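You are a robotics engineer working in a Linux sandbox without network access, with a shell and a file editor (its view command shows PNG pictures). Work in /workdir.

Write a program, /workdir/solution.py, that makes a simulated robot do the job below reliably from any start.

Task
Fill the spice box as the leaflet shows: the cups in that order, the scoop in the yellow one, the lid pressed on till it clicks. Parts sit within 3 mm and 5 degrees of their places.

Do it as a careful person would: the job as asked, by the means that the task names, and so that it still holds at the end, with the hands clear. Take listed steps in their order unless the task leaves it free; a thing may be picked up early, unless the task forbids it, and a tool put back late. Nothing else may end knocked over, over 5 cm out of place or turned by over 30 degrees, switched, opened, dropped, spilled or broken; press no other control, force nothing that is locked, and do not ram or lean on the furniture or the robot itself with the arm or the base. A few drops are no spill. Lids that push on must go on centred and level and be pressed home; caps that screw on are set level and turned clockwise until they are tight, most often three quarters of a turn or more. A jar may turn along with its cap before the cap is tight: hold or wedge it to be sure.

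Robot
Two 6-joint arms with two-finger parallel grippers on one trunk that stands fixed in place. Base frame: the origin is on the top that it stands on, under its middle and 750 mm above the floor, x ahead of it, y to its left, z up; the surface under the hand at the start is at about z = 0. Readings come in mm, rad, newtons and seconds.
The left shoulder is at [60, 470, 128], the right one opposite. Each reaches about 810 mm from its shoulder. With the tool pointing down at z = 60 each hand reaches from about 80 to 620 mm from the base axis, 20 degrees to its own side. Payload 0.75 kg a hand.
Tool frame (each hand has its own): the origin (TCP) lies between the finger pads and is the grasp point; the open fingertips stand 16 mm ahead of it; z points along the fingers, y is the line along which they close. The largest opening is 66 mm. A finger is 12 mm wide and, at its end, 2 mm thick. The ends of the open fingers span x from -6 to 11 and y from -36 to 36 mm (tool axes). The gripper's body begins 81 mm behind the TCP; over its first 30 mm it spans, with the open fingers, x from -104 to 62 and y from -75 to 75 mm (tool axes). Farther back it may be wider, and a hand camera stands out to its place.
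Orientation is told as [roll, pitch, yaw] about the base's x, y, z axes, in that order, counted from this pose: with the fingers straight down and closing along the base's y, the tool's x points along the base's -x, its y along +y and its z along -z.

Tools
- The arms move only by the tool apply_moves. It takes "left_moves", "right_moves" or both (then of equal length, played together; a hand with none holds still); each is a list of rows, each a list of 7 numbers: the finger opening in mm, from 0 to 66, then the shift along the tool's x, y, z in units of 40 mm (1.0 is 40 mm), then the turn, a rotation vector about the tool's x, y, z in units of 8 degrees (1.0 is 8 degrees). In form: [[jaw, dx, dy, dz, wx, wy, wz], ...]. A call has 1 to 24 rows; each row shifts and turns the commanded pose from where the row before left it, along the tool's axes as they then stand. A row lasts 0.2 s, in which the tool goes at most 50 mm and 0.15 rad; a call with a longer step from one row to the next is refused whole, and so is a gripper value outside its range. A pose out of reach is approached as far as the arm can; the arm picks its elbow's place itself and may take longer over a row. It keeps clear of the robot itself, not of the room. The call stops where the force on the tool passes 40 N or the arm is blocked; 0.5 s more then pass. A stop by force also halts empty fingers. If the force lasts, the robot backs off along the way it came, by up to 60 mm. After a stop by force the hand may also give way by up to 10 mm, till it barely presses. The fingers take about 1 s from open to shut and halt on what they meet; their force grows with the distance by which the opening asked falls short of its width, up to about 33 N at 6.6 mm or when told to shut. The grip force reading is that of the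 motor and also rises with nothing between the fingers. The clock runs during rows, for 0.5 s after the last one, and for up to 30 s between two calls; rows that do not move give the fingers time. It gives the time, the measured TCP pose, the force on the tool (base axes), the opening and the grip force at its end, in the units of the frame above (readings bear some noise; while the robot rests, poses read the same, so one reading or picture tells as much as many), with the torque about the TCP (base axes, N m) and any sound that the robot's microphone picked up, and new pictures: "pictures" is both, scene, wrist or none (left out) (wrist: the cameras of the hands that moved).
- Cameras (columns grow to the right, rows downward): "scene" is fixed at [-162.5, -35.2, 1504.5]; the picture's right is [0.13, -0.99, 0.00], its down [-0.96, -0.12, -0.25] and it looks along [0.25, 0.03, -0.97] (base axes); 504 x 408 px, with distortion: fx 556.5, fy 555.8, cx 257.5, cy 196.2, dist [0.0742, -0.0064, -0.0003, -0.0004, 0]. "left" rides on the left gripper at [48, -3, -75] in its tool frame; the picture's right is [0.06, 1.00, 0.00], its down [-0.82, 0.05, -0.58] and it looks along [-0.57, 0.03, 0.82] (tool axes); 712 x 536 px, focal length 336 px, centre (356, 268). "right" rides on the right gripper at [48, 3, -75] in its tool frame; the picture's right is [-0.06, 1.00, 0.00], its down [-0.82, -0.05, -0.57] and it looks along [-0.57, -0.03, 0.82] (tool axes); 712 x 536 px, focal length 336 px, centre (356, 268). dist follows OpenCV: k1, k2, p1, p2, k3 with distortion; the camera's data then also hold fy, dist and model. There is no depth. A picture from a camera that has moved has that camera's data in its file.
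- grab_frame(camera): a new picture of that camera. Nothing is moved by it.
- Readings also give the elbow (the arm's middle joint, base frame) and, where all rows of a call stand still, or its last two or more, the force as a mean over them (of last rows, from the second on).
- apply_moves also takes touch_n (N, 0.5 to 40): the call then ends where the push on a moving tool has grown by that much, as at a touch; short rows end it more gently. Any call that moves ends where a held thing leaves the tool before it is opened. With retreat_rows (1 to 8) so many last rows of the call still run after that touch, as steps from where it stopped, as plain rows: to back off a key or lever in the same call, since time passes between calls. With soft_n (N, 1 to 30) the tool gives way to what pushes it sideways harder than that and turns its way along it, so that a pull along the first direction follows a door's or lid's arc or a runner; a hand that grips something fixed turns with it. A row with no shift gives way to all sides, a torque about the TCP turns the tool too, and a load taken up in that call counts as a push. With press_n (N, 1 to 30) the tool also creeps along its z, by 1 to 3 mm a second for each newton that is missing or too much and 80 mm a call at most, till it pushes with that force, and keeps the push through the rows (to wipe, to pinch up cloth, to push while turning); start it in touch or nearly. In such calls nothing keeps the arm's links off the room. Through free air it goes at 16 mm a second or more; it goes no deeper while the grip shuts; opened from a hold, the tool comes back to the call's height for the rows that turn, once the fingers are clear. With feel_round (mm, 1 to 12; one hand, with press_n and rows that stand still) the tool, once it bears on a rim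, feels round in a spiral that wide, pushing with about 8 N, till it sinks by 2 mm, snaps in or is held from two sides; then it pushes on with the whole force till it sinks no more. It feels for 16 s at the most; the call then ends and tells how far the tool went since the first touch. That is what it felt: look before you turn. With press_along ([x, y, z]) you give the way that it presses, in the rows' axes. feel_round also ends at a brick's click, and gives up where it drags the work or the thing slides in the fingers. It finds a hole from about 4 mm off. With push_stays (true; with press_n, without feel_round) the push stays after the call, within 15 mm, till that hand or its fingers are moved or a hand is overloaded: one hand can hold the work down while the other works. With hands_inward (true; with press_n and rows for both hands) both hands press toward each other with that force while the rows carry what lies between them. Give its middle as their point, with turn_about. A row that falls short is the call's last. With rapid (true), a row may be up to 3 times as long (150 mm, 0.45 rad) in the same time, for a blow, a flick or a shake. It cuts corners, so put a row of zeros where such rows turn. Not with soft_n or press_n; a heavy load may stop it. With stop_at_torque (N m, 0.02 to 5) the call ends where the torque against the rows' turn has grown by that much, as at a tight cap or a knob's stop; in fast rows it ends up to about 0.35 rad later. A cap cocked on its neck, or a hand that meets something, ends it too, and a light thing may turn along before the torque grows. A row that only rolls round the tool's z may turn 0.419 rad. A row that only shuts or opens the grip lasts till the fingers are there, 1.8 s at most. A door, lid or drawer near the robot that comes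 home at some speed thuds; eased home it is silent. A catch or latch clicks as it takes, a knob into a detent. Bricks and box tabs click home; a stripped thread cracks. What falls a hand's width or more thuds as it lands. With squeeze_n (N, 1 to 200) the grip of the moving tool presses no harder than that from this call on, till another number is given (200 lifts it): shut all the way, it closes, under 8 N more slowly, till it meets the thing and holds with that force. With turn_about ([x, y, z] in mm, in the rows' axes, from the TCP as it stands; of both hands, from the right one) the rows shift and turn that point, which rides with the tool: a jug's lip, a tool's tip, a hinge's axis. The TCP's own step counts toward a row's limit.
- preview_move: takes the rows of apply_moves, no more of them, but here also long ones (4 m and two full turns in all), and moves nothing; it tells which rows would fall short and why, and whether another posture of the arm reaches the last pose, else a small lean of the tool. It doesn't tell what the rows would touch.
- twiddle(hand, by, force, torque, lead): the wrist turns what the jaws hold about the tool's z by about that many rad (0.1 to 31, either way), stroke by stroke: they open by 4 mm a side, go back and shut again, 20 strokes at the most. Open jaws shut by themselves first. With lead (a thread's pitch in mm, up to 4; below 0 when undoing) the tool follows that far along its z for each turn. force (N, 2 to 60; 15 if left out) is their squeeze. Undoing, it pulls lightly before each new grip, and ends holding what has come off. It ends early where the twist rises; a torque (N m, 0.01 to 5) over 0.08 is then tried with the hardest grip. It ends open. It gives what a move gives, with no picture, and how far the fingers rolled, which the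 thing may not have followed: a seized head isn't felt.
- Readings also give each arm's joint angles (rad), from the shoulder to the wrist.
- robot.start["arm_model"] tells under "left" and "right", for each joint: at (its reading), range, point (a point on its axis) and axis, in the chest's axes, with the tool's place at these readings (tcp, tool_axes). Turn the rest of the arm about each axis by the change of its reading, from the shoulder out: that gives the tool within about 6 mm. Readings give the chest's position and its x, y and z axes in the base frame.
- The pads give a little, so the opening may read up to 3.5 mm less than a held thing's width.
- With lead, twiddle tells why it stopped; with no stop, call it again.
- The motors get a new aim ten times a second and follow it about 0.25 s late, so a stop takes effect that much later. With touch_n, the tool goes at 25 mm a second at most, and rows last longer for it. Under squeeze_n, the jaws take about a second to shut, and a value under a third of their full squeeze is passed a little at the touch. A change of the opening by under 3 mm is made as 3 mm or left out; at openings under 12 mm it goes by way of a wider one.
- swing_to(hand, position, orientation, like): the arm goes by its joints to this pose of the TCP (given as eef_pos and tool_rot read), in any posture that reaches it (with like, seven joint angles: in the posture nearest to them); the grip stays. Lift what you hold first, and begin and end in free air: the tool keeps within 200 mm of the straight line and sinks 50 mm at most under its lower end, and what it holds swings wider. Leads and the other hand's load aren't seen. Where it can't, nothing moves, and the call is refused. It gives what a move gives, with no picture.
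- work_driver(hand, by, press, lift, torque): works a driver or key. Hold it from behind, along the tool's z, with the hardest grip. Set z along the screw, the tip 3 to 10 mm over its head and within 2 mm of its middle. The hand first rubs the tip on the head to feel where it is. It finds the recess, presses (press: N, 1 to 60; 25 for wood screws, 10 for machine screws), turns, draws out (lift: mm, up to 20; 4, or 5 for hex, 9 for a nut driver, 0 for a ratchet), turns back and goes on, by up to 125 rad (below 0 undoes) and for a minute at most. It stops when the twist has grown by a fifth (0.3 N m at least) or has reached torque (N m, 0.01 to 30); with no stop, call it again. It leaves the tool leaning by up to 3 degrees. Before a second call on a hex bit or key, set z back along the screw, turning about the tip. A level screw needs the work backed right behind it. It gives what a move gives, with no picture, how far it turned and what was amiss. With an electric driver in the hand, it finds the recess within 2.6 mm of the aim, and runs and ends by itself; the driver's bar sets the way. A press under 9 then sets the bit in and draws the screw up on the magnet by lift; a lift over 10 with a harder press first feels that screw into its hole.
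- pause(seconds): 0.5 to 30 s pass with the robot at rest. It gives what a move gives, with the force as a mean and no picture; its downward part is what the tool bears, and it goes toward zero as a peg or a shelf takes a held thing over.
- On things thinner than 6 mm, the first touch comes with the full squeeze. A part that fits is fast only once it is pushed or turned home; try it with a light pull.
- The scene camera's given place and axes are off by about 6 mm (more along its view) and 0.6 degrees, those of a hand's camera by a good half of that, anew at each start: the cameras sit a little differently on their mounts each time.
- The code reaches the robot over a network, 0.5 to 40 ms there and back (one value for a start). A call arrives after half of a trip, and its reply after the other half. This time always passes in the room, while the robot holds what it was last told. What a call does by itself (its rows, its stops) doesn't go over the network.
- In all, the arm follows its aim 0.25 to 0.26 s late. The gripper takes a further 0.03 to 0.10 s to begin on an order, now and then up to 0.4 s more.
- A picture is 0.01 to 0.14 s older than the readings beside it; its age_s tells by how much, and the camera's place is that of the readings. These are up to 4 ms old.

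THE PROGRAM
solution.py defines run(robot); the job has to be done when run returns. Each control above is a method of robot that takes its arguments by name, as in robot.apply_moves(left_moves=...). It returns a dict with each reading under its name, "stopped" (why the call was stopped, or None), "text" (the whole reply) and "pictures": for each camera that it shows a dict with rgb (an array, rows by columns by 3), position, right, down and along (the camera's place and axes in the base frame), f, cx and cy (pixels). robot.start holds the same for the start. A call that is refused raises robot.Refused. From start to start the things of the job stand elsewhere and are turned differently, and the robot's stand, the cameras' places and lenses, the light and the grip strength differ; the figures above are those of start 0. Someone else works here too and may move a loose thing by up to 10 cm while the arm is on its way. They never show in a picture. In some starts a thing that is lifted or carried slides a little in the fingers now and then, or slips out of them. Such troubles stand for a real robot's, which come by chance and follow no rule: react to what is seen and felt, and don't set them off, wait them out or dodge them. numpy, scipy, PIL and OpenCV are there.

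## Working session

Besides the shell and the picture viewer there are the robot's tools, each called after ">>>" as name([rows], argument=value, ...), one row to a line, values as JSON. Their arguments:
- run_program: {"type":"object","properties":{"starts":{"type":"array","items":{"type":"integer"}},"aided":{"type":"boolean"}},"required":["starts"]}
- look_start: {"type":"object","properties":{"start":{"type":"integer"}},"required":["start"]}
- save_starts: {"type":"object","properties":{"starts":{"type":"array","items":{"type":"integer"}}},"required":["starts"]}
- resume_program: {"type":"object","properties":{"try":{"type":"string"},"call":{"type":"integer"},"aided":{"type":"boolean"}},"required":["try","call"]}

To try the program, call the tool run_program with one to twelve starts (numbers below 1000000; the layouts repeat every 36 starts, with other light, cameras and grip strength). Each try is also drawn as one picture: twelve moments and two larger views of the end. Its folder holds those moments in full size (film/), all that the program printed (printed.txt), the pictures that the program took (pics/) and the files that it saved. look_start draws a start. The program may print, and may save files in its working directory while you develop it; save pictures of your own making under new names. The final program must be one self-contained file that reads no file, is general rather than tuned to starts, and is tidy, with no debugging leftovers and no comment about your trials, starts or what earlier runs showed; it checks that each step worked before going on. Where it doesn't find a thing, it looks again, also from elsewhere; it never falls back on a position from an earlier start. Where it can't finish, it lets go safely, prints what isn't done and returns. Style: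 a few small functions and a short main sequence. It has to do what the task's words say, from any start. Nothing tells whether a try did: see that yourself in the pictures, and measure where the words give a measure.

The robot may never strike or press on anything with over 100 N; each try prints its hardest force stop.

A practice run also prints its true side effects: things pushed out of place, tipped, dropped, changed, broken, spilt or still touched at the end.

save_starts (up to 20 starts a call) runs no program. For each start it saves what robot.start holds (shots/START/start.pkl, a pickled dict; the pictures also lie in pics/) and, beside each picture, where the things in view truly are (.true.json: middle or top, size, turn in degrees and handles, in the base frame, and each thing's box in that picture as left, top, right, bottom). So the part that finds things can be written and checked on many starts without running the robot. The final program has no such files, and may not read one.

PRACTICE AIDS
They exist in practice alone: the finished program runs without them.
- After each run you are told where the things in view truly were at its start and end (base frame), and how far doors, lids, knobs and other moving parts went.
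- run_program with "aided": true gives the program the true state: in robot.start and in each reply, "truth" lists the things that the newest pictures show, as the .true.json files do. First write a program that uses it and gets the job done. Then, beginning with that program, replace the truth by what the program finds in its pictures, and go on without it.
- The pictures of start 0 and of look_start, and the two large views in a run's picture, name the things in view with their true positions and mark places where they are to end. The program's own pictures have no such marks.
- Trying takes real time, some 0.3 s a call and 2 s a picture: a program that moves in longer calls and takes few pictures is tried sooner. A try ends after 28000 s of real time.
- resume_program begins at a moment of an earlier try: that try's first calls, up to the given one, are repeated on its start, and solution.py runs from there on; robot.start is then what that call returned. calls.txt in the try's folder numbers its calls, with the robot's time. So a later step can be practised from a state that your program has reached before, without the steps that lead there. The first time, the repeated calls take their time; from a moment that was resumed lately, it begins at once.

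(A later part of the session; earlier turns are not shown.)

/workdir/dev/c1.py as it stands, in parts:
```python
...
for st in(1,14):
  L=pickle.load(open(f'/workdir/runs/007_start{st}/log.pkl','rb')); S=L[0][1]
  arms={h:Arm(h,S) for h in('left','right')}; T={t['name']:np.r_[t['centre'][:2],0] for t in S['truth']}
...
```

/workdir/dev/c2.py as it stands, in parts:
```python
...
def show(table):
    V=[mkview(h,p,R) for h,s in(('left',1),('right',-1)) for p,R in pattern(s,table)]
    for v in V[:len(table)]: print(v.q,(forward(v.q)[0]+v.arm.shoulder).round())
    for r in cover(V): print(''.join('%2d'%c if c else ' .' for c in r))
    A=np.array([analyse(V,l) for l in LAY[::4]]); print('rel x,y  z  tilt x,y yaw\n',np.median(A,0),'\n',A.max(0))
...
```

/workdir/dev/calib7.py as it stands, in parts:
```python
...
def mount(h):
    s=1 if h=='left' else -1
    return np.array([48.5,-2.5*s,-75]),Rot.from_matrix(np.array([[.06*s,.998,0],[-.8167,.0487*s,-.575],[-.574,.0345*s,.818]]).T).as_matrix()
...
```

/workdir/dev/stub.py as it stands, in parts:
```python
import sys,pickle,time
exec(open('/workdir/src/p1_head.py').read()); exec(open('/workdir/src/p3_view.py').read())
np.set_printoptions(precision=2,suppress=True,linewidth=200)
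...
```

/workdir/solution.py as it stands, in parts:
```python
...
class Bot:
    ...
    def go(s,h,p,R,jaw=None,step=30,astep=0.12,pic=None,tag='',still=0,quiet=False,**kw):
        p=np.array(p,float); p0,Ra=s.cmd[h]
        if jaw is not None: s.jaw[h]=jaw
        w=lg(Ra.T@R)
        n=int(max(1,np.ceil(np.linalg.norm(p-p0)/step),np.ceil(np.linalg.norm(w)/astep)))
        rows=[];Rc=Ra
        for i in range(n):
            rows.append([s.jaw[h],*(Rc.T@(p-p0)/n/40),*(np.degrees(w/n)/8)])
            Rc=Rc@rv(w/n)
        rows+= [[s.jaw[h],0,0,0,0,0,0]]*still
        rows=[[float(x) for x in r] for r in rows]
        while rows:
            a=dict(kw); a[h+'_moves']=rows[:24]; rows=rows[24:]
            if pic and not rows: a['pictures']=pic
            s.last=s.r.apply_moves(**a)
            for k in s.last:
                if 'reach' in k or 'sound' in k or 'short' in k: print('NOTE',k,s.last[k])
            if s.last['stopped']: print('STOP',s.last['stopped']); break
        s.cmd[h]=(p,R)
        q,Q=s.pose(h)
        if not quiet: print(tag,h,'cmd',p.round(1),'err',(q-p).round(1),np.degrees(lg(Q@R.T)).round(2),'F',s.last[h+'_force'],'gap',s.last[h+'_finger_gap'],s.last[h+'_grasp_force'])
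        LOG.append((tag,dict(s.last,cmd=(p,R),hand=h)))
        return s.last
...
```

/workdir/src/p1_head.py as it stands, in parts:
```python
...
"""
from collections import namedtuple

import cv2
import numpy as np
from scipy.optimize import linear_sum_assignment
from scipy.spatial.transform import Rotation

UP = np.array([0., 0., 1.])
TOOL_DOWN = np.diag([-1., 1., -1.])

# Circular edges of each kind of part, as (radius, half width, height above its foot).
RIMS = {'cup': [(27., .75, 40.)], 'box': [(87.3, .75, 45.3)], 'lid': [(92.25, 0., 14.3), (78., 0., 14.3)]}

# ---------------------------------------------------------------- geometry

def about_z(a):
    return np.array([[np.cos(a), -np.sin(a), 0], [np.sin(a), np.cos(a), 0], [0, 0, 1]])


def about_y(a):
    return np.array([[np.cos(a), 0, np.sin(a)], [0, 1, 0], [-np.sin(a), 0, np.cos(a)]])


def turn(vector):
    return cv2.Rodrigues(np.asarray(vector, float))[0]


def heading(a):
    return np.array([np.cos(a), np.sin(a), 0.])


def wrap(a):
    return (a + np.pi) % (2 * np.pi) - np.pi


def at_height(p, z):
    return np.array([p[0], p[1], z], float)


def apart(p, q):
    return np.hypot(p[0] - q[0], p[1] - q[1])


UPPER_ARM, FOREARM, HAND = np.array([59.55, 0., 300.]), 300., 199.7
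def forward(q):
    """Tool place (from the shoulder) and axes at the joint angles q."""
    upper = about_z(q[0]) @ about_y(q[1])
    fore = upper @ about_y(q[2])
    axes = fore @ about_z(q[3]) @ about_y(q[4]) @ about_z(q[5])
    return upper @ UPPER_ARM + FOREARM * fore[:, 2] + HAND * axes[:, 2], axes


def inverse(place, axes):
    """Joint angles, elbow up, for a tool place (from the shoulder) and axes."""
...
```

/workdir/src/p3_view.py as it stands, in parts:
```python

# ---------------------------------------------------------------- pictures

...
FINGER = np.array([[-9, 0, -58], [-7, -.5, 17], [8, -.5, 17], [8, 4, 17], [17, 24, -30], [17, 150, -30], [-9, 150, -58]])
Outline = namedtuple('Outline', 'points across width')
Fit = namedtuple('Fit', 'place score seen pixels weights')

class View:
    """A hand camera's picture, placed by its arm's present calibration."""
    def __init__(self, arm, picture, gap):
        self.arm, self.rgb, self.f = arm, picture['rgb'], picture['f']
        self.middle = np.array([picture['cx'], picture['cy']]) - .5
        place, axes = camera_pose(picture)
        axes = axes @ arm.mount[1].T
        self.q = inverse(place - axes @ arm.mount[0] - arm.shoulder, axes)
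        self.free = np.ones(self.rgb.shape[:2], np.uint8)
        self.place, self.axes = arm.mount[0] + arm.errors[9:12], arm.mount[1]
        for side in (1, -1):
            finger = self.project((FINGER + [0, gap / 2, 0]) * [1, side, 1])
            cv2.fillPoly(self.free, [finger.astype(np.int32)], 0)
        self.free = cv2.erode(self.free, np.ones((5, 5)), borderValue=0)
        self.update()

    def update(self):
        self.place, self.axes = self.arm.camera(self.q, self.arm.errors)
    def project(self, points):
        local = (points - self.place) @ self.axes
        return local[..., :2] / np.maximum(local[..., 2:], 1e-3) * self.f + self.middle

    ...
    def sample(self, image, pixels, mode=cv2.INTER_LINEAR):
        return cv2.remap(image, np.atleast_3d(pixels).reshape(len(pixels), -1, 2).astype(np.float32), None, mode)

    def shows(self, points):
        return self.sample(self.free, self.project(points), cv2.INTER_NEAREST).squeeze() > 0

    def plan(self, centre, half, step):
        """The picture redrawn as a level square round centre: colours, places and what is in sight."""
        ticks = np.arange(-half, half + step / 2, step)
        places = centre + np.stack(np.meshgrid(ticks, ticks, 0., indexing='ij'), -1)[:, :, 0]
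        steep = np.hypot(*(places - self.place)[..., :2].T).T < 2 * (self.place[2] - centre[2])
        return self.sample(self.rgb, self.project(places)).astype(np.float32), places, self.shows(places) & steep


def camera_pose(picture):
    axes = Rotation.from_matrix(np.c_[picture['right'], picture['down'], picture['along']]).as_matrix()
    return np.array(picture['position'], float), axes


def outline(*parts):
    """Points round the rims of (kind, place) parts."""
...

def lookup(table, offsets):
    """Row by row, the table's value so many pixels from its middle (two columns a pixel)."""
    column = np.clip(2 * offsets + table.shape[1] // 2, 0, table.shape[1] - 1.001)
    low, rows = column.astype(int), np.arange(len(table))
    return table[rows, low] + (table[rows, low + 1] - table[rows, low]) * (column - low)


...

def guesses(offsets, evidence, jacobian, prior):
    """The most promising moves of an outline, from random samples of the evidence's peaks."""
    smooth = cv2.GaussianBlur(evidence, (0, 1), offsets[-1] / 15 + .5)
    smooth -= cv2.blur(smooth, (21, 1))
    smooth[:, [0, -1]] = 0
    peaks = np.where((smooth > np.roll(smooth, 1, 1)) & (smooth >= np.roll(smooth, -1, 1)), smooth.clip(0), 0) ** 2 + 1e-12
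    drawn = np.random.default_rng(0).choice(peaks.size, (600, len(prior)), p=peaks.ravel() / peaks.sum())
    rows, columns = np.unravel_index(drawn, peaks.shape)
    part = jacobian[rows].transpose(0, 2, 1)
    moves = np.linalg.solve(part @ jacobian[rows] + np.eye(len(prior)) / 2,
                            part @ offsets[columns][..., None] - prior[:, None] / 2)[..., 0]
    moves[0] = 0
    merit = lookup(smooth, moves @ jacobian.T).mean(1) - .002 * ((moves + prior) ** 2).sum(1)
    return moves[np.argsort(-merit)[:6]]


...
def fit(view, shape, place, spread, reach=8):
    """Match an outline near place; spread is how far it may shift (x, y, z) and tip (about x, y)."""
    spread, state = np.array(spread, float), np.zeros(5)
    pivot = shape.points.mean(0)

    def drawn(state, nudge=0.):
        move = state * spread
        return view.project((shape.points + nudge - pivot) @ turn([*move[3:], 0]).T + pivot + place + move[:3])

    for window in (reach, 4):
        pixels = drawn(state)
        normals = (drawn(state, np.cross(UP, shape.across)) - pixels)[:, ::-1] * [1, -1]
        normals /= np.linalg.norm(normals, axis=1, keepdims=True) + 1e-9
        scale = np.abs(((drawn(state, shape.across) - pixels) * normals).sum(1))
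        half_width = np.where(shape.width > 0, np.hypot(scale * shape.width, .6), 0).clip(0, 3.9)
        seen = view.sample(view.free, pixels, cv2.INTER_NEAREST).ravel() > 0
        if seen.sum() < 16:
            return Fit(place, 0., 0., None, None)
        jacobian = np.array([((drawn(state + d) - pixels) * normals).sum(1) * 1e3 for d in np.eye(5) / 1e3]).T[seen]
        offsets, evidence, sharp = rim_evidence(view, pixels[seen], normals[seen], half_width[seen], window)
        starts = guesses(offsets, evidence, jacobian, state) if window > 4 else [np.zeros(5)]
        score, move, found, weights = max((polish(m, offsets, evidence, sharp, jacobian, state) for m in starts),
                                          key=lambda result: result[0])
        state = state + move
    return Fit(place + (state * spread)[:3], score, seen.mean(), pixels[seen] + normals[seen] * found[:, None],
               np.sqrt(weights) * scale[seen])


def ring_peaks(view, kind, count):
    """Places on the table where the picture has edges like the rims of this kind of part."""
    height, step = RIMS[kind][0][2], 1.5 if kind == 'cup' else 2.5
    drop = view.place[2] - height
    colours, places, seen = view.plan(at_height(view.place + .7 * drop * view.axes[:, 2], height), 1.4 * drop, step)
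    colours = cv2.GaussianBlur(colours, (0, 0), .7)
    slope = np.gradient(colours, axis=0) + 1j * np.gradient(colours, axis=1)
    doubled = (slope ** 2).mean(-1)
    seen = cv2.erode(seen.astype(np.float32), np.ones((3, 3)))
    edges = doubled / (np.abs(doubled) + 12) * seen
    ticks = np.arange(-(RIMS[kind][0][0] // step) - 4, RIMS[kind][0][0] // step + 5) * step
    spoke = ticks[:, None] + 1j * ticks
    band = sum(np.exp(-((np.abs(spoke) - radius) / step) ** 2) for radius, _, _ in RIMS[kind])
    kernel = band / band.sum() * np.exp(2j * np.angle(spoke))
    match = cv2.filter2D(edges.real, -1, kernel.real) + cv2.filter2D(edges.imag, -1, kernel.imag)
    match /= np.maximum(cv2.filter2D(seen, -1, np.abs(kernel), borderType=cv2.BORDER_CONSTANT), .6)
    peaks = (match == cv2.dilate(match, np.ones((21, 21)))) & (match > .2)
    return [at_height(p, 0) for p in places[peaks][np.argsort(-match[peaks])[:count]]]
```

View /workdir/dev/m0.png

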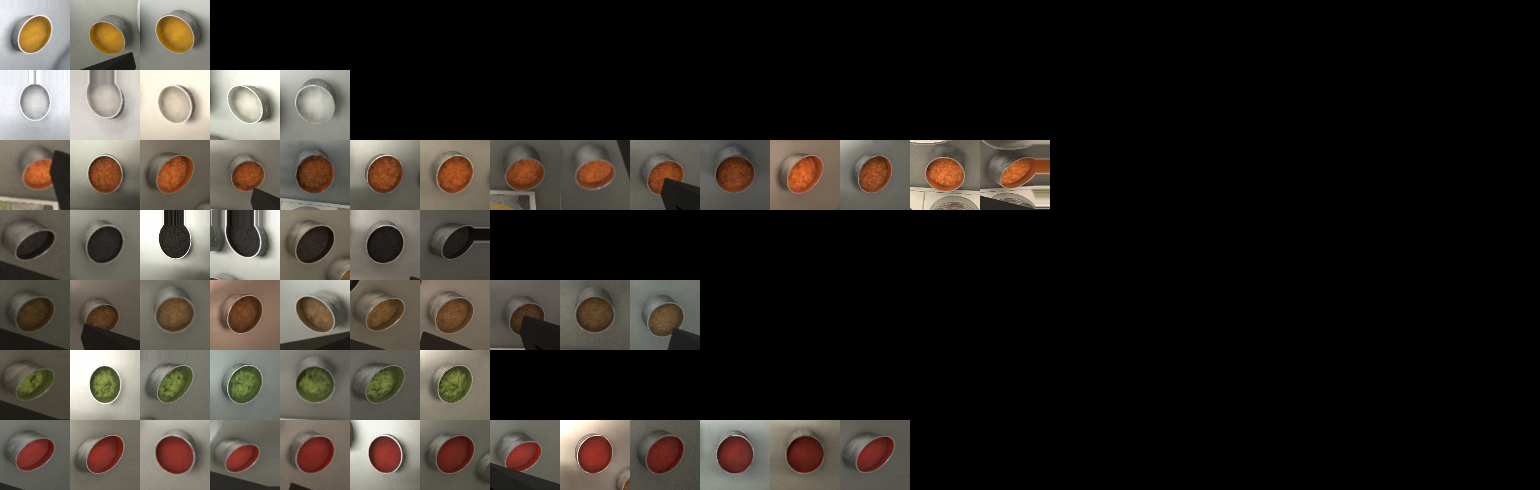

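```bash
cd /workdir/src; python3 - <<'E'
s=open('p1_head.py').read()
a=s.index('# Circular edges'); b=s.index('# ---------------------------------------------------------------- geometry')
s=s[:a]+'''# The leaflet: the cups in their order, each with its bearing (degrees) from the box's middle.
SLOTS = {'turmeric': None, 'cardamom': -120, 'salt': -60, 'chilli': 0, 'cumin': 60, 'mustard': 120, 'lentil': 180}
RING_RADIUS = 57.25
SCOOP_YAW = -np.pi / 2
SEAT = {'cup': 4., 'scoop': 31., 'lid': 34.}      # height of a part's foot in the filled box

# Circular edges of each kind of part, as (radius, half width, height above its foot).
RIMS = {'cup': [(27., .75, 40.)], 'box': [(87.3, .75, 45.3)], 'lid': [(92.25, 0., 14.3), (78., 0., 14.3)]}
SIZE = {'cup': (28., 40.), 'box': (89., 46.), 'lid': (92.5, 36.), 'scoop': (23., 10.)}      # radius, height

# Colour of each spice against the steel top: log red/green, log green/blue, log brightness.
SPICES = {'turmeric': (.32, .98, -.1), 'cardamom': (-.12, .54, -.1), 'salt': (.02, .02, 0.), 'chilli': (.86, .08, -.8),
          'cumin': (.26, .32, -.4), 'mustard': (.06, -.01, -1.), 'lentil': (.58, .55, -.3)}

Pose = namedtuple('Pose', 'place yaw')      # place of a part's foot; yaw is None where any way round will do


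class Trouble(Exception):
    """A step went wrong; it may be tried again."""


def kind_of(name):
    return 'cup' if name in SLOTS else name


'''+s[b:]
s=s.replace("from scipy.optimize import linear_sum_assignment\n","").replace("from collections import namedtuple\n","from collections import namedtuple\nfrom itertools import product\n")
s=s.replace('''def heading(a):''','''def turn_between(axes, other):
    """The rotation vector, in the first axes, that takes them to the other."""
    return Rotation.from_matrix(axes.T @ other).as_rotvec()


def tool_axes(yaw, lean):
    """Fingers down, camera looking toward yaw, the gripper's body leaning that way by lean."""
    return about_z(yaw) @ about_y(lean) @ TOOL_DOWN


def heading(a):''')
open('p1_head.py','w').write(s)

s=open('p3_view.py').read()
s=s.replace("Fit = namedtuple('Fit', 'place score seen pixels weights')","Fit = namedtuple('Fit', 'place turned score seen pixels across weights')")
s=s.replace("""        self.update()

    def update""","""        self.white = np.median(self.rgb[::4, ::4][self.free[::4, ::4] > 0], axis=0)
        self.update()

    def update""")
s=s.replace('''    def plan(self''','''    def hide(self, points):
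        """Leave out what lies behind a solid with these corners."""
        cv2.fillConvexPoly(self.free, cv2.convexHull(self.project(points).clip(-1e4, 1e4).astype(np.int32)), 0)

    def tint(self, colours):
        """Colours in the terms of SPICES."""
        red, green, blue = np.moveaxis(np.log((colours + 8.) / (self.white + 8.)), -1, 0)
        return np.stack([red - green, green - blue, green], -1)

    def plan(self''')
s=s.replace('''def lookup(''','''def scoop_outline(yaw):
    """Points round the scoop's bowl and along its handle, which points toward yaw."""
    bowl = np.array([heading(a) for a in np.linspace(.7, 2 * np.pi - .7, 40)])
    sides = [([x, 4 * side, 7], [0, side, 0]) for x in np.linspace(1, 19, 14) for side in (1, -1)]
    points, across = np.array(sides + [([22, y, 7], [1, 0, 0]) for y in np.linspace(-2, 2, 8)]).transpose(1, 0, 2)
    points, across = np.vstack([[-12, 0, 9.5] + 10 * bowl, points]), np.vstack([bowl, across])
    return Outline(points @ about_z(yaw).T, across @ about_z(yaw).T, np.zeros(len(points)))


def lookup(''')
s=s.replace('def guesses(offsets, evidence, jacobian, prior):','def guesses(offsets, evidence, jacobian, prior):')
s=s.replace("drawn = np.random.default_rng(0).choice(peaks.size, (600, len(prior)), p=peaks.ravel() / peaks.sum())","freedom = max(2, (np.abs(jacobian).max(0) > .5).sum())\n    drawn = np.random.default_rng(0).choice(peaks.size, (600, freedom), p=peaks.ravel() / peaks.sum())")
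s=s.replace('''spread is how far it may shift (x, y, z) and tip (about x, y)."""
    spread, state = np.array(spread, float), np.zeros(5)''','''spread is how far it may shift (level, up), tip and turn."""
    spread, state = np.array(spread, float)[[0, 0, 1, 2, 2, 3]], np.zeros(6)''')
s=s.replace("turn([*move[3:], 0]).T","turn(move[3:]).T").replace("np.eye(5) / 1e3","np.eye(6) / 1e3").replace("[np.zeros(5)]","[np.zeros(6)]")
s=s.replace("return Fit(place, 0., 0., None, None)","return Fit(place, np.zeros(3), 0., 0., None, None, None)")
s=s.replace("""    return Fit(place + (state * spread)[:3], score, seen.mean(), pixels[seen] + normals[seen] * found[:, None],
               np.sqrt(weights) * scale[seen])""","""    shift, turned = np.split(state * spread, 2)
    return Fit(place + shift + pivot - turn(turned) @ pivot, turned, score, seen.mean(),
               pixels[seen] + normals[seen] * found[:, None], shape.across[seen], np.sqrt(weights) * scale[seen])""")
s=s.replace("""    height, step = RIMS[kind][0][2], 1.5 if kind == 'cup' else 2.5
    drop = view.place[2] - height
""","""    height = RIMS[kind][0][2]
    drop = view.place[2] - height
    step = drop / (190 if kind == 'cup' else 120)
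""")
s=s.rstrip()+'''


def spice_in(view, match):
    """The spice whose colour fills a matched rim, if any."""
    middle = view.project(match.place + 40 * UP)
    inside = middle + (match.pixels - middle) * np.linspace(.2, .8, 5)[:, None, None]
    tint = view.tint(np.median(view.sample(view.rgb, inside).reshape(-1, 3), axis=0))
    misfit = {name: np.linalg.norm((tint - colour) * [1, 1, .2]) for name, colour in SPICES.items()}
    name = min(misfit, key=misfit.get)
    return name if misfit[name] < .25 else None


def scoop_blobs(view, floor):
    """Poses of red-brown patches of the scoop's size and shape, for a scoop lying at height floor."""
    drop = view.place[2] - floor - 5
    step = drop / 300
    colours, places, seen = view.plan(at_height(view.place + .5 * drop * view.axes[:, 2], floor + 5), 1.2 * drop, step)
    tint = view.tint(cv2.GaussianBlur(colours, (0, 0), .8))
    wood = (tint[..., 0] - .6 * tint[..., 1] > .12) & seen
    count, labels, stats, _ = cv2.connectedComponentsWithStats(wood.astype(np.uint8))
    for label in range(1, count):
        if not 330 < stats[label, cv2.CC_STAT_AREA] * step ** 2 < 950:
            continue
        points = places[labels == label][:, :2]
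        axis = np.linalg.eigh(np.cov(points.T))[1][:, 1]
        along = (points - points.mean(0)) @ axis
        if (along ** 3).sum() < 0:
            axis, along = -axis, -along
        if 37 < np.ptp(along) < 56 and np.ptp(points @ [-axis[1], axis[0]]) < 32:
            middle = points.mean(0) + axis * (along.max() + along.min()) / 2
            yield Pose(at_height(middle, floor), np.arctan2(axis[1], axis[0]))


Sighting = namedtuple('Sighting', 'name pose view match')


def sight_scoop(view, floor):
    for pose in scoop_blobs(view, floor):
        match = fit(view, scoop_outline(pose.yaw), pose.place, (1.5, .2, 0, .05), 5)
        if match.score > .4 and match.seen > .7:
            yield Sighting('scoop', Pose(match.place, pose.yaw + match.turned[2]), view, match)


def sight(view, calibrated=True):
    """All parts that a picture shows. Before the calibration, only the cups and the lid can be told."""
    found = list(sight_scoop(view, 0.)) if calibrated else []
    spread = (4, 2.5, .01, 0) if calibrated else (15, 15, .06, 0)
    for kind, count in (('cup', 9), ('lid', 2), ('box', 2 * calibrated)):
        for place in ring_peaks(view, kind, count):
            match = fit(view, outline((kind, np.zeros(3))), place, spread, 7 if kind == 'cup' else 14)
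            if match.score > .52 and match.seen > .5:
                name = spice_in(view, match) if kind == 'cup' else kind
                found += [Sighting(name, Pose(match.place, None), view, match)] if name else []
    return found


def agreeing(sightings, name, within):
    """The best supported group of one part's sightings that lie close together."""
    own = [s for s in sightings if s.name == name]
    groups = [[s for s in own if apart(s.pose.place, seed.pose.place) < within] for seed in own]
    return max(groups, key=lambda group: sum(s.match.score - .45 for s in group), default=[])


# ---------------------------------------------------------------- calibration

# What each of an arm's errors is expected to be within: joint zeros, base shift, camera shift, camera turn.
ERROR_SPREAD = np.array([.025, .008, .008, .05, .025, .05, 5, 5, 1.5, 3, 3, 3, .005, .005, .005])


def rim_misses(sighting, errors, centre):
    """By how many pixels the rim points of a sighting miss a rim round centre."""
    view, match, rims = sighting.view, sighting.match, RIMS[kind_of(sighting.name)]
    eye, axes = view.arm.camera(view.q, errors)
    rays = view.rays(match.pixels) @ axes.T
    points = eye + rays * (rims[0][2] - eye[2]) / rays[:, 2:]
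    radii = np.array([rim[0] for rim in rims])
    radius = radii[np.argmin(np.abs(np.hypot(*(points - points.mean(0) * 0 - centre)[:, :2].T)[:, None] - radii), 1)]
    return (((points - centre) * match.across).sum(1) - radius) * match.weights
'''
# keep the radius of every matched point with the fit instead of guessing it later
s=s.replace("Outline = namedtuple('Outline', 'points across width')","Outline = namedtuple('Outline', 'points across width')")
s=s.replace("'place turned score seen pixels across weights'","'place turned score seen pixels used weights'").replace("shape.across[seen], np.sqrt","seen, np.sqrt")
a=s.index("def rim_misses")
s=s[:a]+'''def rim_misses(sighting, shape, errors, centre):
    """By how many pixels the rim points of a sighting miss the outline round centre."""
    view, match = sighting.view, sighting.match
    eye, axes = view.arm.camera(view.q, errors)
    rays, model = view.rays(match.pixels) @ axes.T, centre + shape.points[match.used]
    points = eye + rays * (model[:, 2:] - eye[2]) / rays[:, 2:]
    return ((points - model) * shape.across[match.used]).sum(1) * match.weights


def calibrate(arms, groups):
    """Set both arms' errors so that all sightings of each part agree with one rim standing on the table."""
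    shapes = [outline((kind_of(group[0].name), np.zeros(3))) for group in groups]
    centres = [np.median([s.pose.place[:2] for s in group], axis=0) for group in groups]
    state = np.concatenate([arm.errors for arm in arms] + centres)
    prior = np.concatenate([ERROR_SPREAD ** -2] * 2 + [np.full(2 * len(groups), 1e-9)])
    for scale in (30, 15, 8, 4, 2, 1, 1, 1):
        matrix, slope = np.diag(prior), prior * state
        for k, group in enumerate(groups):
            for sighting in group:
                own = np.r_[15 * arms.index(sighting.view.arm) + np.arange(15), 30 + 2 * k, 31 + 2 * k]
                misses, *shifted = [rim_misses(sighting, shapes[k], x[:15], at_height(x[15:], 0))
                                    for x in state[own] + 1e-5 * np.eye(18, 17, -1)]
                jacobian = (shifted - misses) * 1e5
                weight = 12 / len(misses) / (1 + (misses ** 2).mean() / scale ** 2) ** 2
                matrix[np.ix_(own, own)] += weight * jacobian @ jacobian.T
                slope[own] += weight * jacobian @ misses
        state -= np.linalg.solve(matrix, slope)
    arms[0].errors, arms[1].errors = state[:15], state[15:30]

'''
open('p3_view.py','w').write(s)
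E
cat > p2_arm.py <<'E'

# ---------------------------------------------------------------- arms

class Arm:
    """One arm: its readings, its calibration, and moves that allow for the friction in its joints."""

    def __init__(self, robot, name):
        self.robot, self.name, self.reading = robot, name, robot.start
        self.side = 1 if name == 'left' else -1
        self.shoulder = np.array([60., 470. * self.side, 128.])
        self.errors = np.zeros(15)
        (place, axes), (eye, eye_axes) = self.read_pose(), camera_pose(robot.start['pictures'][name])
        self.mount = axes.T @ (eye - place), axes.T @ eye_axes
        self.aim, self.aim_sure = self.joints(), False
        # How far each joint's command has to be ahead of it, going forward (first row) and back.
        self.lead = np.array([[3, 0, 4, 4, 5, 4], [-3, -35, -15, -4, -5, -4]]) / 1e3
        self.opening, self.held_width = 66., None

    def read(self, key):
        return self.reading[f'{self.name}_{key}']

    def read_pose(self):
        return np.array(self.read('eef_pos')), Rotation.from_euler('xyz', self.read('tool_rot')).as_matrix() @ TOOL_DOWN

    def joints(self):
        place, axes = self.read_pose()
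        return inverse(place - self.shoulder, axes)

    def pose(self, q=None):
        """Where the tool truly is, now or at the joint readings q."""
        place, axes = forward((self.joints() if q is None else q) + self.errors[:6])
        return place + self.shoulder + self.errors[6:9], axes

    def solve(self, place, axes):
        return inverse(place - self.shoulder - self.errors[6:9], axes) - self.errors[:6]

    def camera(self, q, errors):
        place, axes = forward(q + errors[:6])
        eye = place + self.shoulder + errors[6:9] + axes @ (self.mount[0] + errors[9:12])
        return eye, axes @ turn(errors[12:]) @ self.mount[1]

    def look(self):
        self.reading = {**self.reading, **self.robot.grab_frame(camera=self.name)}
        return View(self, self.reading['pictures'][self.name], self.read('finger_gap'))

    def rows(self, aim):
        """Rows that take the command to the joint angles aim."""
        (start, axes), (end, end_axes) = forward(self.aim), forward(aim)
        self.aim, spin = aim, turn_between(axes, end_axes)
        n = int(max(np.linalg.norm(end - start) / 49, np.linalg.norm(spin) / .148)) + 1
        return [[self.opening, *(end - start) @ axes @ turn(spin * k / n) / (40 * n), *np.degrees(spin) / (8 * n)]
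                for k in range(n)]

    def play(self, rows, **options):
        """Run rows and give what was heard; raises Trouble at a stop or when the held part is gone."""
        heard = ''
        for first in range(0, len(rows), 24):
            moves = {f'{self.name}_moves': np.array(rows[first:first + 24], float).tolist()}
            self.reading = self.robot.apply_moves(**moves, **options)
            heard += str(self.reading.get('heard') or '')
            lost = self.held_width is not None and self.read('finger_gap') < self.held_width - 3.5
            if self.reading['stopped'] or lost or any('out of reach' in key for key in self.reading):
                self.aim, self.aim_sure = self.joints(), False
                self.held_width = None if lost or 'left the tool' in str(self.reading['stopped']) else self.held_width
                raise Trouble(self.reading['stopped'] or ('the part slipped out' if lost else 'out of reach'))
        return heard

    def follow(self, path, wait=1, touching=False):
        """Go through the joint angles of path; joints that have almost no way to go are left alone."""
        start = q = self.joints()
        used, way, rows = np.abs(np.array(path) - q).max(0) > .002, np.zeros(6), []
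        for goal in path:
            step = np.sign(goal - q) * used * (np.abs(goal - q) > .0005)
            way, q = np.where(step, step, way), np.where(step, goal, q)
            rows += self.rows(np.where(step, goal + np.where(step > 0, *self.lead), self.aim))
        heard = self.play(rows + [[self.opening] + [0] * 6] * wait)
        end = self.joints()
        for joint in np.flatnonzero(way * self.aim_sure * (not touching)):
            row, lead = int(way[joint] < 0), self.aim[joint] - end[joint]
            if abs(end[joint] - start[joint]) > .0015 or (lead - self.lead[row, joint]) * way[joint] > 0:
                self.lead[row, joint] = lead
        return heard

    def path(self, place, axes, count=None, bulge=0., timing=1., step=30.):
        """Joint angles along a line to a pose; bulge bends it sideways, and timing above 1 turns the tool late."""
        here, start, end = self.pose()[0], self.joints(), self.solve(place, axes)
        way = place - here
        count = count or int(1.4 * max((np.linalg.norm(way) + abs(bulge)) / step, np.abs(end - start).max() / .14)) + 2
        aside = np.cross(UP, way) / (np.hypot(*way[:2]) + 1e-6)
        path = []
        for done in np.sin(np.linspace(0, np.pi / 2, count + 1)[1:]) ** 2:
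            turned = done ** timing if timing >= 1 else 1 - (1 - done) ** (1 / timing)
            point = here + way * done + aside * bulge * np.sin(np.pi * done)
            path.append(self.solve(point, self.pose(start + (end - start) * turned)[1]))
        return path

    def move(self, place, axes, step=30., **options):
        return self.follow(self.path(place, axes, step=step), **options)

    def rise(self, height, step=15.):
        """Straight up or down by height."""
        place, axes = self.pose()
        self.move(place + height * UP, axes, step)

    def trim(self, place, axes, level=.6, high=1.5, ahead=np.zeros(3), touching=False):
        """Bring the point ahead (tool axes) to where it is in this pose: by the shoulder and the wrist if near."""
        goal = place + axes @ ahead

        def point(q):
            there, its_axes = self.pose(q)
            return there + its_axes @ ahead

        for _ in range(8):
            q = self.joints()
            miss = goal - point(q)
            if np.hypot(*miss[:2]) < level and abs(miss[2]) < high:
                return
            if np.hypot(*miss[:2]) > 4 or abs(miss[2]) > 10:
                self.move(place, axes, 10, touching=touching)
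                continue
            joints = np.eye(6)[[1, 3, 4]]
            jacobian = np.array([point(q + joint / 1e3) - point(q) for joint in joints]).T * 1e3
            change = np.linalg.solve(jacobian, miss * [1, 1, abs(miss[2]) >= high])
            self.follow([q + change @ joints], touching=touching)

    def dip(self, depth, touching=True):
        """Lower the tool by the shoulder alone, which leaves the other joints stuck where they were trimmed."""
        change = np.eye(6)[1] * depth / apart(self.pose()[0], self.shoulder)
        count = int(abs(depth) / 5) + 1
        return self.follow([self.joints() + change * (k + 1) / count for k in range(count)], 2, touching)

    def grip(self, opening, squeeze=200):
        self.opening, self.held_width = opening, None
        self.play([[opening] + [0] * 6] * 2, squeeze_n=squeeze)

    def renew_aim(self):
        """After a stop the command is only roughly known; this sets it outright. For free air only."""
        if self.aim_sure:
            return
        aim = self.joints() + self.lead.mean(0)
        place, axes = forward(aim)
        try:
            self.reading = self.robot.swing_to(
                hand=self.name, position=(place + self.shoulder).tolist(), like=self.read('joint angles'),
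                orientation=Rotation.from_matrix(axes @ TOOL_DOWN).as_euler('xyz').tolist())
            self.aim, self.aim_sure = aim, True
        except self.robot.Refused:
            pass

E
cat > p4_plan.py <<'E'

# ---------------------------------------------------------------- planning

Grasp = namedtuple('Grasp', 'arm kind lean flip')
Plan = namedtuple('Plan', 'cost grasp pick_yaw put_yaw target')

OPENING = {'cup': 66., 'scoop': 24., 'lid': 48.}
TIP_HEIGHT = {'cup': 29., 'scoop': 1.5, 'lid': 21.5}      # of the fingertips above a held part's foot
CARRY_HEIGHT = {'cup': 66., 'scoop': 68., 'lid': 66.}     # of a carried part's foot
# The camera mast and the arms' bases, as upright cylinders (x, y, radius, height).
ROBOT = [(0, 0, 48, 70), (0, 0, 34, 2000), (60, 470, 108, 60), (60, -470, 108, 60), (60, 470, 65, 400), (60, -470, 65, 400)]


def grasp_pose(grasp, place, yaw):
    """The tool's pose on a part with its foot at place. Cups are held off centre, to clear their neighbours."""
    slant = np.tan(grasp.lean)
    ahead = {'cup': 3 if grasp.flip else -2 - 9 * slant, 'scoop': -8 if grasp.flip else 8, 'lid': -5 * slant}
    tips = place + ahead[grasp.kind] * heading(yaw) + (TIP_HEIGHT[grasp.kind] + 4 * slant) * UP
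    axes = tool_axes(yaw, grasp.lean)
    return tips - 16 * axes[:, 2], axes


def hand_points(opening):
    """Corners of the fingers, the camera and the gripper's body, in tool axes."""
    pad = opening / 2
    half = [(x, pad + y, z) for y, z, xs in ((3, 16, (-7, 7)), (18, -8, (-10, 12)), (45, -28, (-15, 20))) for x in xs]
    half += [(70, 20, -62)] + [(x, y, -81) for x in (-104, -50, 5, 62) for y in (0, 40, 75)]
    return np.array(half + [(x, -y, z) for x, y, z in half], float)


def strain(arm, place, axes, hand, obstacles, back):
    """How awkward a tool pose is: 0 with room to spare; above about 10 something is at its limit or touches."""
    q, points = arm.solve(place, axes), place + hand @ axes.T
    level = np.hypot(points[:, :1] - obstacles[:, 0], points[:, 1:2] - obstacles[:, 1]) - obstacles[:, 2]
    clearance = np.maximum(level, points[:, 2:] - obstacles[:, 3]).min()
    elbow_out = arm.side * np.sin(q[0]) * (300 * np.sin(q[1]) - 25)
    behind = (points[:, 0] - .577 * points[:, 2]).max() - max(back, place[0] - 10)      # toward the leaning leaflet
    stretch = np.linalg.norm(place - HAND * axes[:, 2] - arm.shoulder)
    excess = [(stretch - 580) / 5, (abs(q[5]) - 2.75) / .05, (q[4] - 2.) / .04, (.6 - q[4]) / .05,
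              (elbow_out - 90) / 6, (20 - clearance) / 6, behind / 12]
    return (np.maximum(excess, 0) ** 2).sum() + 100 * (stretch > 599)


def best_yaw(grasp, pose, obstacles, back):
    """The least awkward way to stand on a part at pose and to lift it from there: (cost, yaw)."""
    yaws = np.radians(np.arange(0, 360, 15)) if pose.yaw is None else [pose.yaw + grasp.flip]
    hand, choices = hand_points(OPENING[grasp.kind]), []
    for yaw in yaws:
        low = grasp_pose(grasp, pose.place, yaw)
        high = grasp_pose(grasp, at_height(pose.place, CARRY_HEIGHT[grasp.kind]), yaw)
        cost = max(strain(grasp.arm, *tool, hand, obstacles, back) for tool in (low, high))
        choices.append((cost + .05 * abs(grasp.arm.solve(*low)[5]), yaw))
    return min(choices)


def direct_plan(arms, kind, source, target, obstacles, back):
    """The best way for one arm to take a part from source to target."""
    plans = []
    flips = (0,) if source.yaw is None and target.yaw is None else (0, np.pi)
    for arm, lean, flip in product(arms, np.radians([0, 12, 24]), flips):
        if max(apart(source.place, arm.shoulder), apart(target.place, arm.shoulder)) < 590 + HAND * np.sin(lean):
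            grasp = Grasp(arm, kind, lean, flip)
            (pick, pick_yaw), (put, put_yaw) = (best_yaw(grasp, pose, obstacles, back) for pose in (source, target))
            plans.append(Plan(pick + put + 6 * lean + .4 * flip * (kind == 'cup'), grasp, pick_yaw, put_yaw, target))
    return min(plans, key=lambda plan: plan.cost, default=Plan(np.inf, None, 0, 0, target))


def free_spots(kind, obstacles, box):
    """Clear places on the table, between the robot and the leaflet, where a part may be parked."""
    room = SIZE[kind][0]
    for x, y in product(np.arange(60 + room, box[0] + 110 - room, 35), box[1] + np.arange(-315, 316, 35)):
        if (np.hypot(x - obstacles[:, 0], y - obstacles[:, 1]) - obstacles[:, 2]).min() > room + (15 if kind == 'lid' else 30):
            yield np.array([x, y, 0.])


def best_route(arm, place, axes, obstacles, back, load=None):
    """A path to a pose that keeps the hand clear, and a load of this radius from passing over things."""
    hand, routes = hand_points(66), []
    for bulge, timing in product((0, 40, -40, 90, -90), (1, 3, 1 / 3)):
        cost = abs(bulge) / 60 + .3 * (timing != 1)
        for q in arm.path(place, axes, 14, bulge, timing):
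            point, its_axes = arm.pose(q)
            cost += strain(arm, point, its_axes, hand, obstacles, back) / 3
            if load:
                cost += (np.hypot(*(obstacles[:, :2] - point[:2]).T) < obstacles[:, 2] + load + 10).sum()
        routes.append((cost, bulge, timing))
    return arm.path(place, axes, None, *min(routes)[1:])

E
cat > p5_job.py <<'E'

# ---------------------------------------------------------------- the job

# Survey poses of an arm, in degrees and mm: its bearing inward, the wrist's reach, the camera's bearing, the lean.
SURVEY = [(15, 290, -60, 20), (15, 290, 90, 20), (15, 420, 115, 0), (15, 420, -25, 20),
          (45, 420, 5, 20), (45, 420, 145, 0), (45, 290, 120, 20), (45, 290, -30, 20),
          (70, 290, -5, 20), (70, 290, 145, 20), (70, 420, 170, 0), (70, 420, 30, 20)]
REST = (5, 330, 5, 0)
PARTS = [*SLOTS, 'scoop', 'lid']


def lookout(arm, bearing, reach, yaw, lean):
    """The tool's pose for a line of SURVEY."""
    axes = tool_axes(-arm.side * np.radians(yaw), np.radians(lean))
    wrist = at_height(arm.shoulder, 250 + HAND) + reach * heading(-arm.side * np.radians(bearing))
    return wrist + HAND * axes[:, 2], axes


def slot(name):
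    """A part's pose in the filled box, from the middle of the box's foot; ring cups face that middle."""
    seat = SEAT[kind_of(name)] * UP
    if SLOTS.get(name) is None:
        return Pose(seat, SCOOP_YAW if name == 'scoop' else None)
    bearing = np.radians(SLOTS[name])
    return Pose(seat + RING_RADIUS * heading(bearing), bearing + np.pi)


class Job:
    """What is known of the table, and the steps of the work."""

    def __init__(self, robot):
        self.arms = [Arm(robot, 'left'), Arm(robot, 'right')]
        self.at_work = set(self.arms)      # arms that are away from their rest
        self.loose = {}                    # poses of the box and of the parts outside it
        self.seated = {}                   # poses of the parts in the box, from its middle

    # -- getting about

    @property
    def box(self):
        return self.loose['box'].place

    def obstacles(self, *but):
        parts = [(*pose.place[:2], *SIZE[kind_of(name)]) for name, pose in self.loose.items() if name not in but]
        return np.array(ROBOT + parts, float)

    def back(self):
        """The x that the hands keep in front of; the leaflet stands behind it."""
        return self.box[0] + 110 if 'box' in self.loose else np.inf

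    def clear(self, arm):
        """Lift an empty hand over everything on the table."""
        lacking = 105 - arm.pose()[0][2]
        if lacking > 10:
            arm.rise(lacking)
        if arm.read('finger_gap') < 64:
            arm.grip(66)
        arm.renew_aim()

    def rest(self, arm):
        if arm in self.at_work:
            self.clear(arm)
            arm.follow(best_route(arm, *lookout(arm, *REST), self.obstacles(), self.back()))
            self.at_work.discard(arm)

    def travel(self, arm, place, axes):
        """Take an empty hand to a pose, with the other arm out of the way."""
        for other in self.at_work - {arm}:
            self.rest(other)
        self.at_work.add(arm)
        self.clear(arm)
        arm.follow(best_route(arm, place, axes, self.obstacles(), self.back()), wait=2)

    # -- finding things

    def note(self, sightings):
        """Take the poses of loose parts from sightings; gives the names that were seen."""
        seen = set()
        for name in {s.name for s in sightings} - set(self.seated):
            group = agreeing(sightings, name, 6)
            best = max(group, key=lambda s: s.match.score * s.match.seen / np.linalg.norm(s.view.place - s.pose.place))
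            if best.match.score > .6 or len(group) > 1 or name == 'scoop':
                self.loose[name] = Pose(at_height(best.pose.place, 0), best.pose.yaw)
                seen.add(name)
        return seen

    def survey(self):
        """Look over the table with both hands, calibrate the arms by those pictures and find the parts."""
        views = []
        for arm in self.arms:
            for line in SURVEY:
                self.travel(arm, *lookout(arm, *line))
                views.append(arm.look())
        for calibrated in (False, True):
            sightings = [s for view in views for s in sight(view, calibrated)]
            groups = [agreeing(sightings, name, 8 if calibrated else 70) for name in (*SLOTS, 'lid', 'box')]
            if sum(len(group) > 2 for group in groups) < 4:
                raise Trouble('too few parts in sight to calibrate by')
            calibrate(self.arms, [group for group in groups if len(group) > 1])
            for view in views:
                view.update()
        self.note([s for view in views for s in sight(view)])

    def search(self, name):
        """Look for a part from the survey poses, beginning near where it was last."""
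        last = self.loose.pop(name, Pose(np.array([250., 0., 0.]), None)).place
        lookouts = [(arm, *lookout(arm, *line)) for arm in self.arms for line in SURVEY]
        for arm, place, axes in sorted(lookouts, key=lambda l: apart(l[1] - 60 * l[2][:, 0], last)):
            self.travel(arm, place, axes)
            if name in self.note(sight(arm.look())):
                return
        raise Trouble(f'the {name} is nowhere to be seen')

    def find_box(self, view):
        """The box's place in a close picture, by its rim and the cups in it."""
        cups = [('cup', pose.place) for name, pose in self.seated.items() if name in SLOTS]
        match = fit(view, outline(('box', np.zeros(3)), *cups), self.box, (2.5, 1, .002, 0), 14)
        if match.score < .35:
            raise Trouble('the box is not where it was')
        self.loose['box'] = Pose(at_height(match.place, 0), None)
        return match.place

    def inspect(self, view, name):
        """Measure anew where the parts in the box sit; the named one has to be seen there."""
        middle = self.find_box(view)
        rim = fit(view, outline(('box', np.zeros(3))), middle, (1, .3, 0, 0), 5)
        middle = rim.place if rim.score > .4 else middle
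        for part, pose in list(self.seated.items()):
            if part == 'scoop':
                found = [s.pose for s in sight_scoop(view, middle[2] + SEAT['scoop']) if apart(s.pose.place, middle) < 12]
            else:
                match = fit(view, outline(('cup', np.zeros(3))), middle + pose.place, (1.5, .3, 0, 0), 10)
                found = [Pose(match.place, pose.yaw)] if match.score > .5 and match.seen > .45 else []
            if found:
                self.seated[part] = Pose(at_height(found[0].place - middle, pose.place[2]), found[0].yaw)
            elif part == name:
                del self.seated[name]
                raise Trouble(f'the {name} is not in its place')

    def off_by(self, name):
        """How far a seated part is from its slot, as a share of what is allowed."""
        pose, goal = self.seated[name], slot(name)
        return max(apart(pose.place, goal.place) / 3, abs(wrap(pose.yaw - goal.yaw)) / np.radians(5) if name == 'scoop' else 0)

    # -- handling

    def pose_of(self, name):
        if name in self.seated:
            return Pose(self.box + self.seated[name].place, self.seated[name].yaw)
        return self.loose[name]

    def plan(self, name):
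        """How to take a part to its slot, or to a free spot first where no arm can do both ends well."""
        kind, source, target = kind_of(name), self.pose_of(name), Pose(self.box + slot(name).place, slot(name).yaw)
        obstacles = self.obstacles(name, *['box'] * (apart(source.place, self.box) < 89))
        best = direct_plan(self.arms, kind, source, target, self.obstacles(name, 'box'), self.back())
        total = best.cost
        if total > 12 and name not in self.seated:
            for place in free_spots(kind, self.obstacles(name), self.box):
                spot = Pose(place, target.yaw if kind == 'scoop' else None)
                first = direct_plan(self.arms, kind, source, spot, obstacles, self.back())
                cost = first.cost + 8 + (apart(place, source.place) + apart(place, target.place)) / 200
                if cost < total:
                    cost += direct_plan(self.arms, kind, spot, target, self.obstacles(name, 'box'), self.back()).cost
                    best, total = (first, cost) if cost < total else (best, total)
        if total > 100:
            raise Trouble(f'the {name} is out of reach')
        return best

    def look_again(self, arm, name):
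        """Check a part's pose from close by; gives how far it was off."""
        before, view = self.pose_of(name), arm.look()
        if name in self.seated:
            self.inspect(view, name)
        elif name not in self.note(sight(view)):
            self.search(name)
            return np.inf
        after = self.pose_of(name)
        return apart(before.place, after.place) + (20 * abs(wrap(after.yaw - before.yaw)) if name == 'scoop' else 0)

    def pick(self, name, plan):
        """Grip a part and lift it; gives its foot in tool axes, or None if it wasn't where the plan had it."""
        grasp, arm = plan.grasp, plan.grasp.arm

        def stance(back_off):
            pose = self.pose_of(name)
            place, axes = grasp_pose(grasp, pose.place, plan.pick_yaw if pose.yaw is None else pose.yaw + grasp.flip)
            return place - back_off * axes[:, 2], axes

        self.travel(arm, *stance(110 - stance(0)[0][2]))
        if self.look_again(arm, name) > 15:
            return None
        arm.move(*stance(SIZE[grasp.kind][1] - TIP_HEIGHT[grasp.kind] + 14), step=14)
        if self.look_again(arm, name) > 5:
            return None
        narrow = {'cup': 61, 'scoop': 20}[grasp.kind] if name in self.seated else OPENING[grasp.kind]
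        if narrow < 66:
            arm.grip(narrow)
        arm.trim(*stance(SIZE[grasp.kind][1] - TIP_HEIGHT[grasp.kind] + 8), level=.8 if name in self.seated else 1.5, high=3)
        arm.move(*stance(0), step=5)
        arm.trim(*stance(0), level=1.2, high=1 if name == 'scoop' else 1.5)
        foot = self.pose_of(name).place
        arm.grip(0, SQUEEZE)
        if abs(arm.read('finger_gap') - GRIP_WIDTH[grasp.kind]) > 2.5:
            raise Trouble(f'the fingers missed the {name}')
        arm.held_width = arm.read('finger_gap')
        place, axes = arm.pose()
        return (foot - place) @ axes * [1, 0, 1]

    def held(self, view, kind, foot):
        """The held part's foot (tool axes) and its tilt, as the picture shows them; hides the part in the view."""
        place, axes = view.arm.pose(view.q)
        if kind == 'scoop':
            return foot, np.zeros(3)
        shape = outline((kind, np.zeros(3)))
        match = fit(view, shape, place + axes @ foot, (2, 3, .06, 0), 20)
        if match.score < .35:
            raise Trouble(f'the {kind} is not as it should be in the fingers')
        if kind == 'cup':
            body = np.vstack([shape.points, shape.points * [1, 1, 0]]) * [1.08, 1.08, 1]
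            view.hide(match.place + body @ turn(match.turned).T)
        return (match.place - place) @ axes, match.turned

    def line_up(self, arm, kind, foot, goal, level, high):
        """Bring a held part level and its foot to goal (from the box's middle), by eye; gives the foot anew."""
        for _ in range(4):
            view = arm.look()
            foot, tilt = self.held(view, kind, foot)
            target = self.find_box(view) + goal
            place, axes = arm.pose()
            miss, tipped = target - place - axes @ foot, np.linalg.norm(tilt) > .035
            if np.linalg.norm(tilt) > .25:
                raise Trouble(f'the {kind} hangs crooked in the fingers')
            if tipped:
                axes = turn(-tilt) @ axes
                arm.move(target - axes @ foot, axes, 6, touching=goal[2] < 46)
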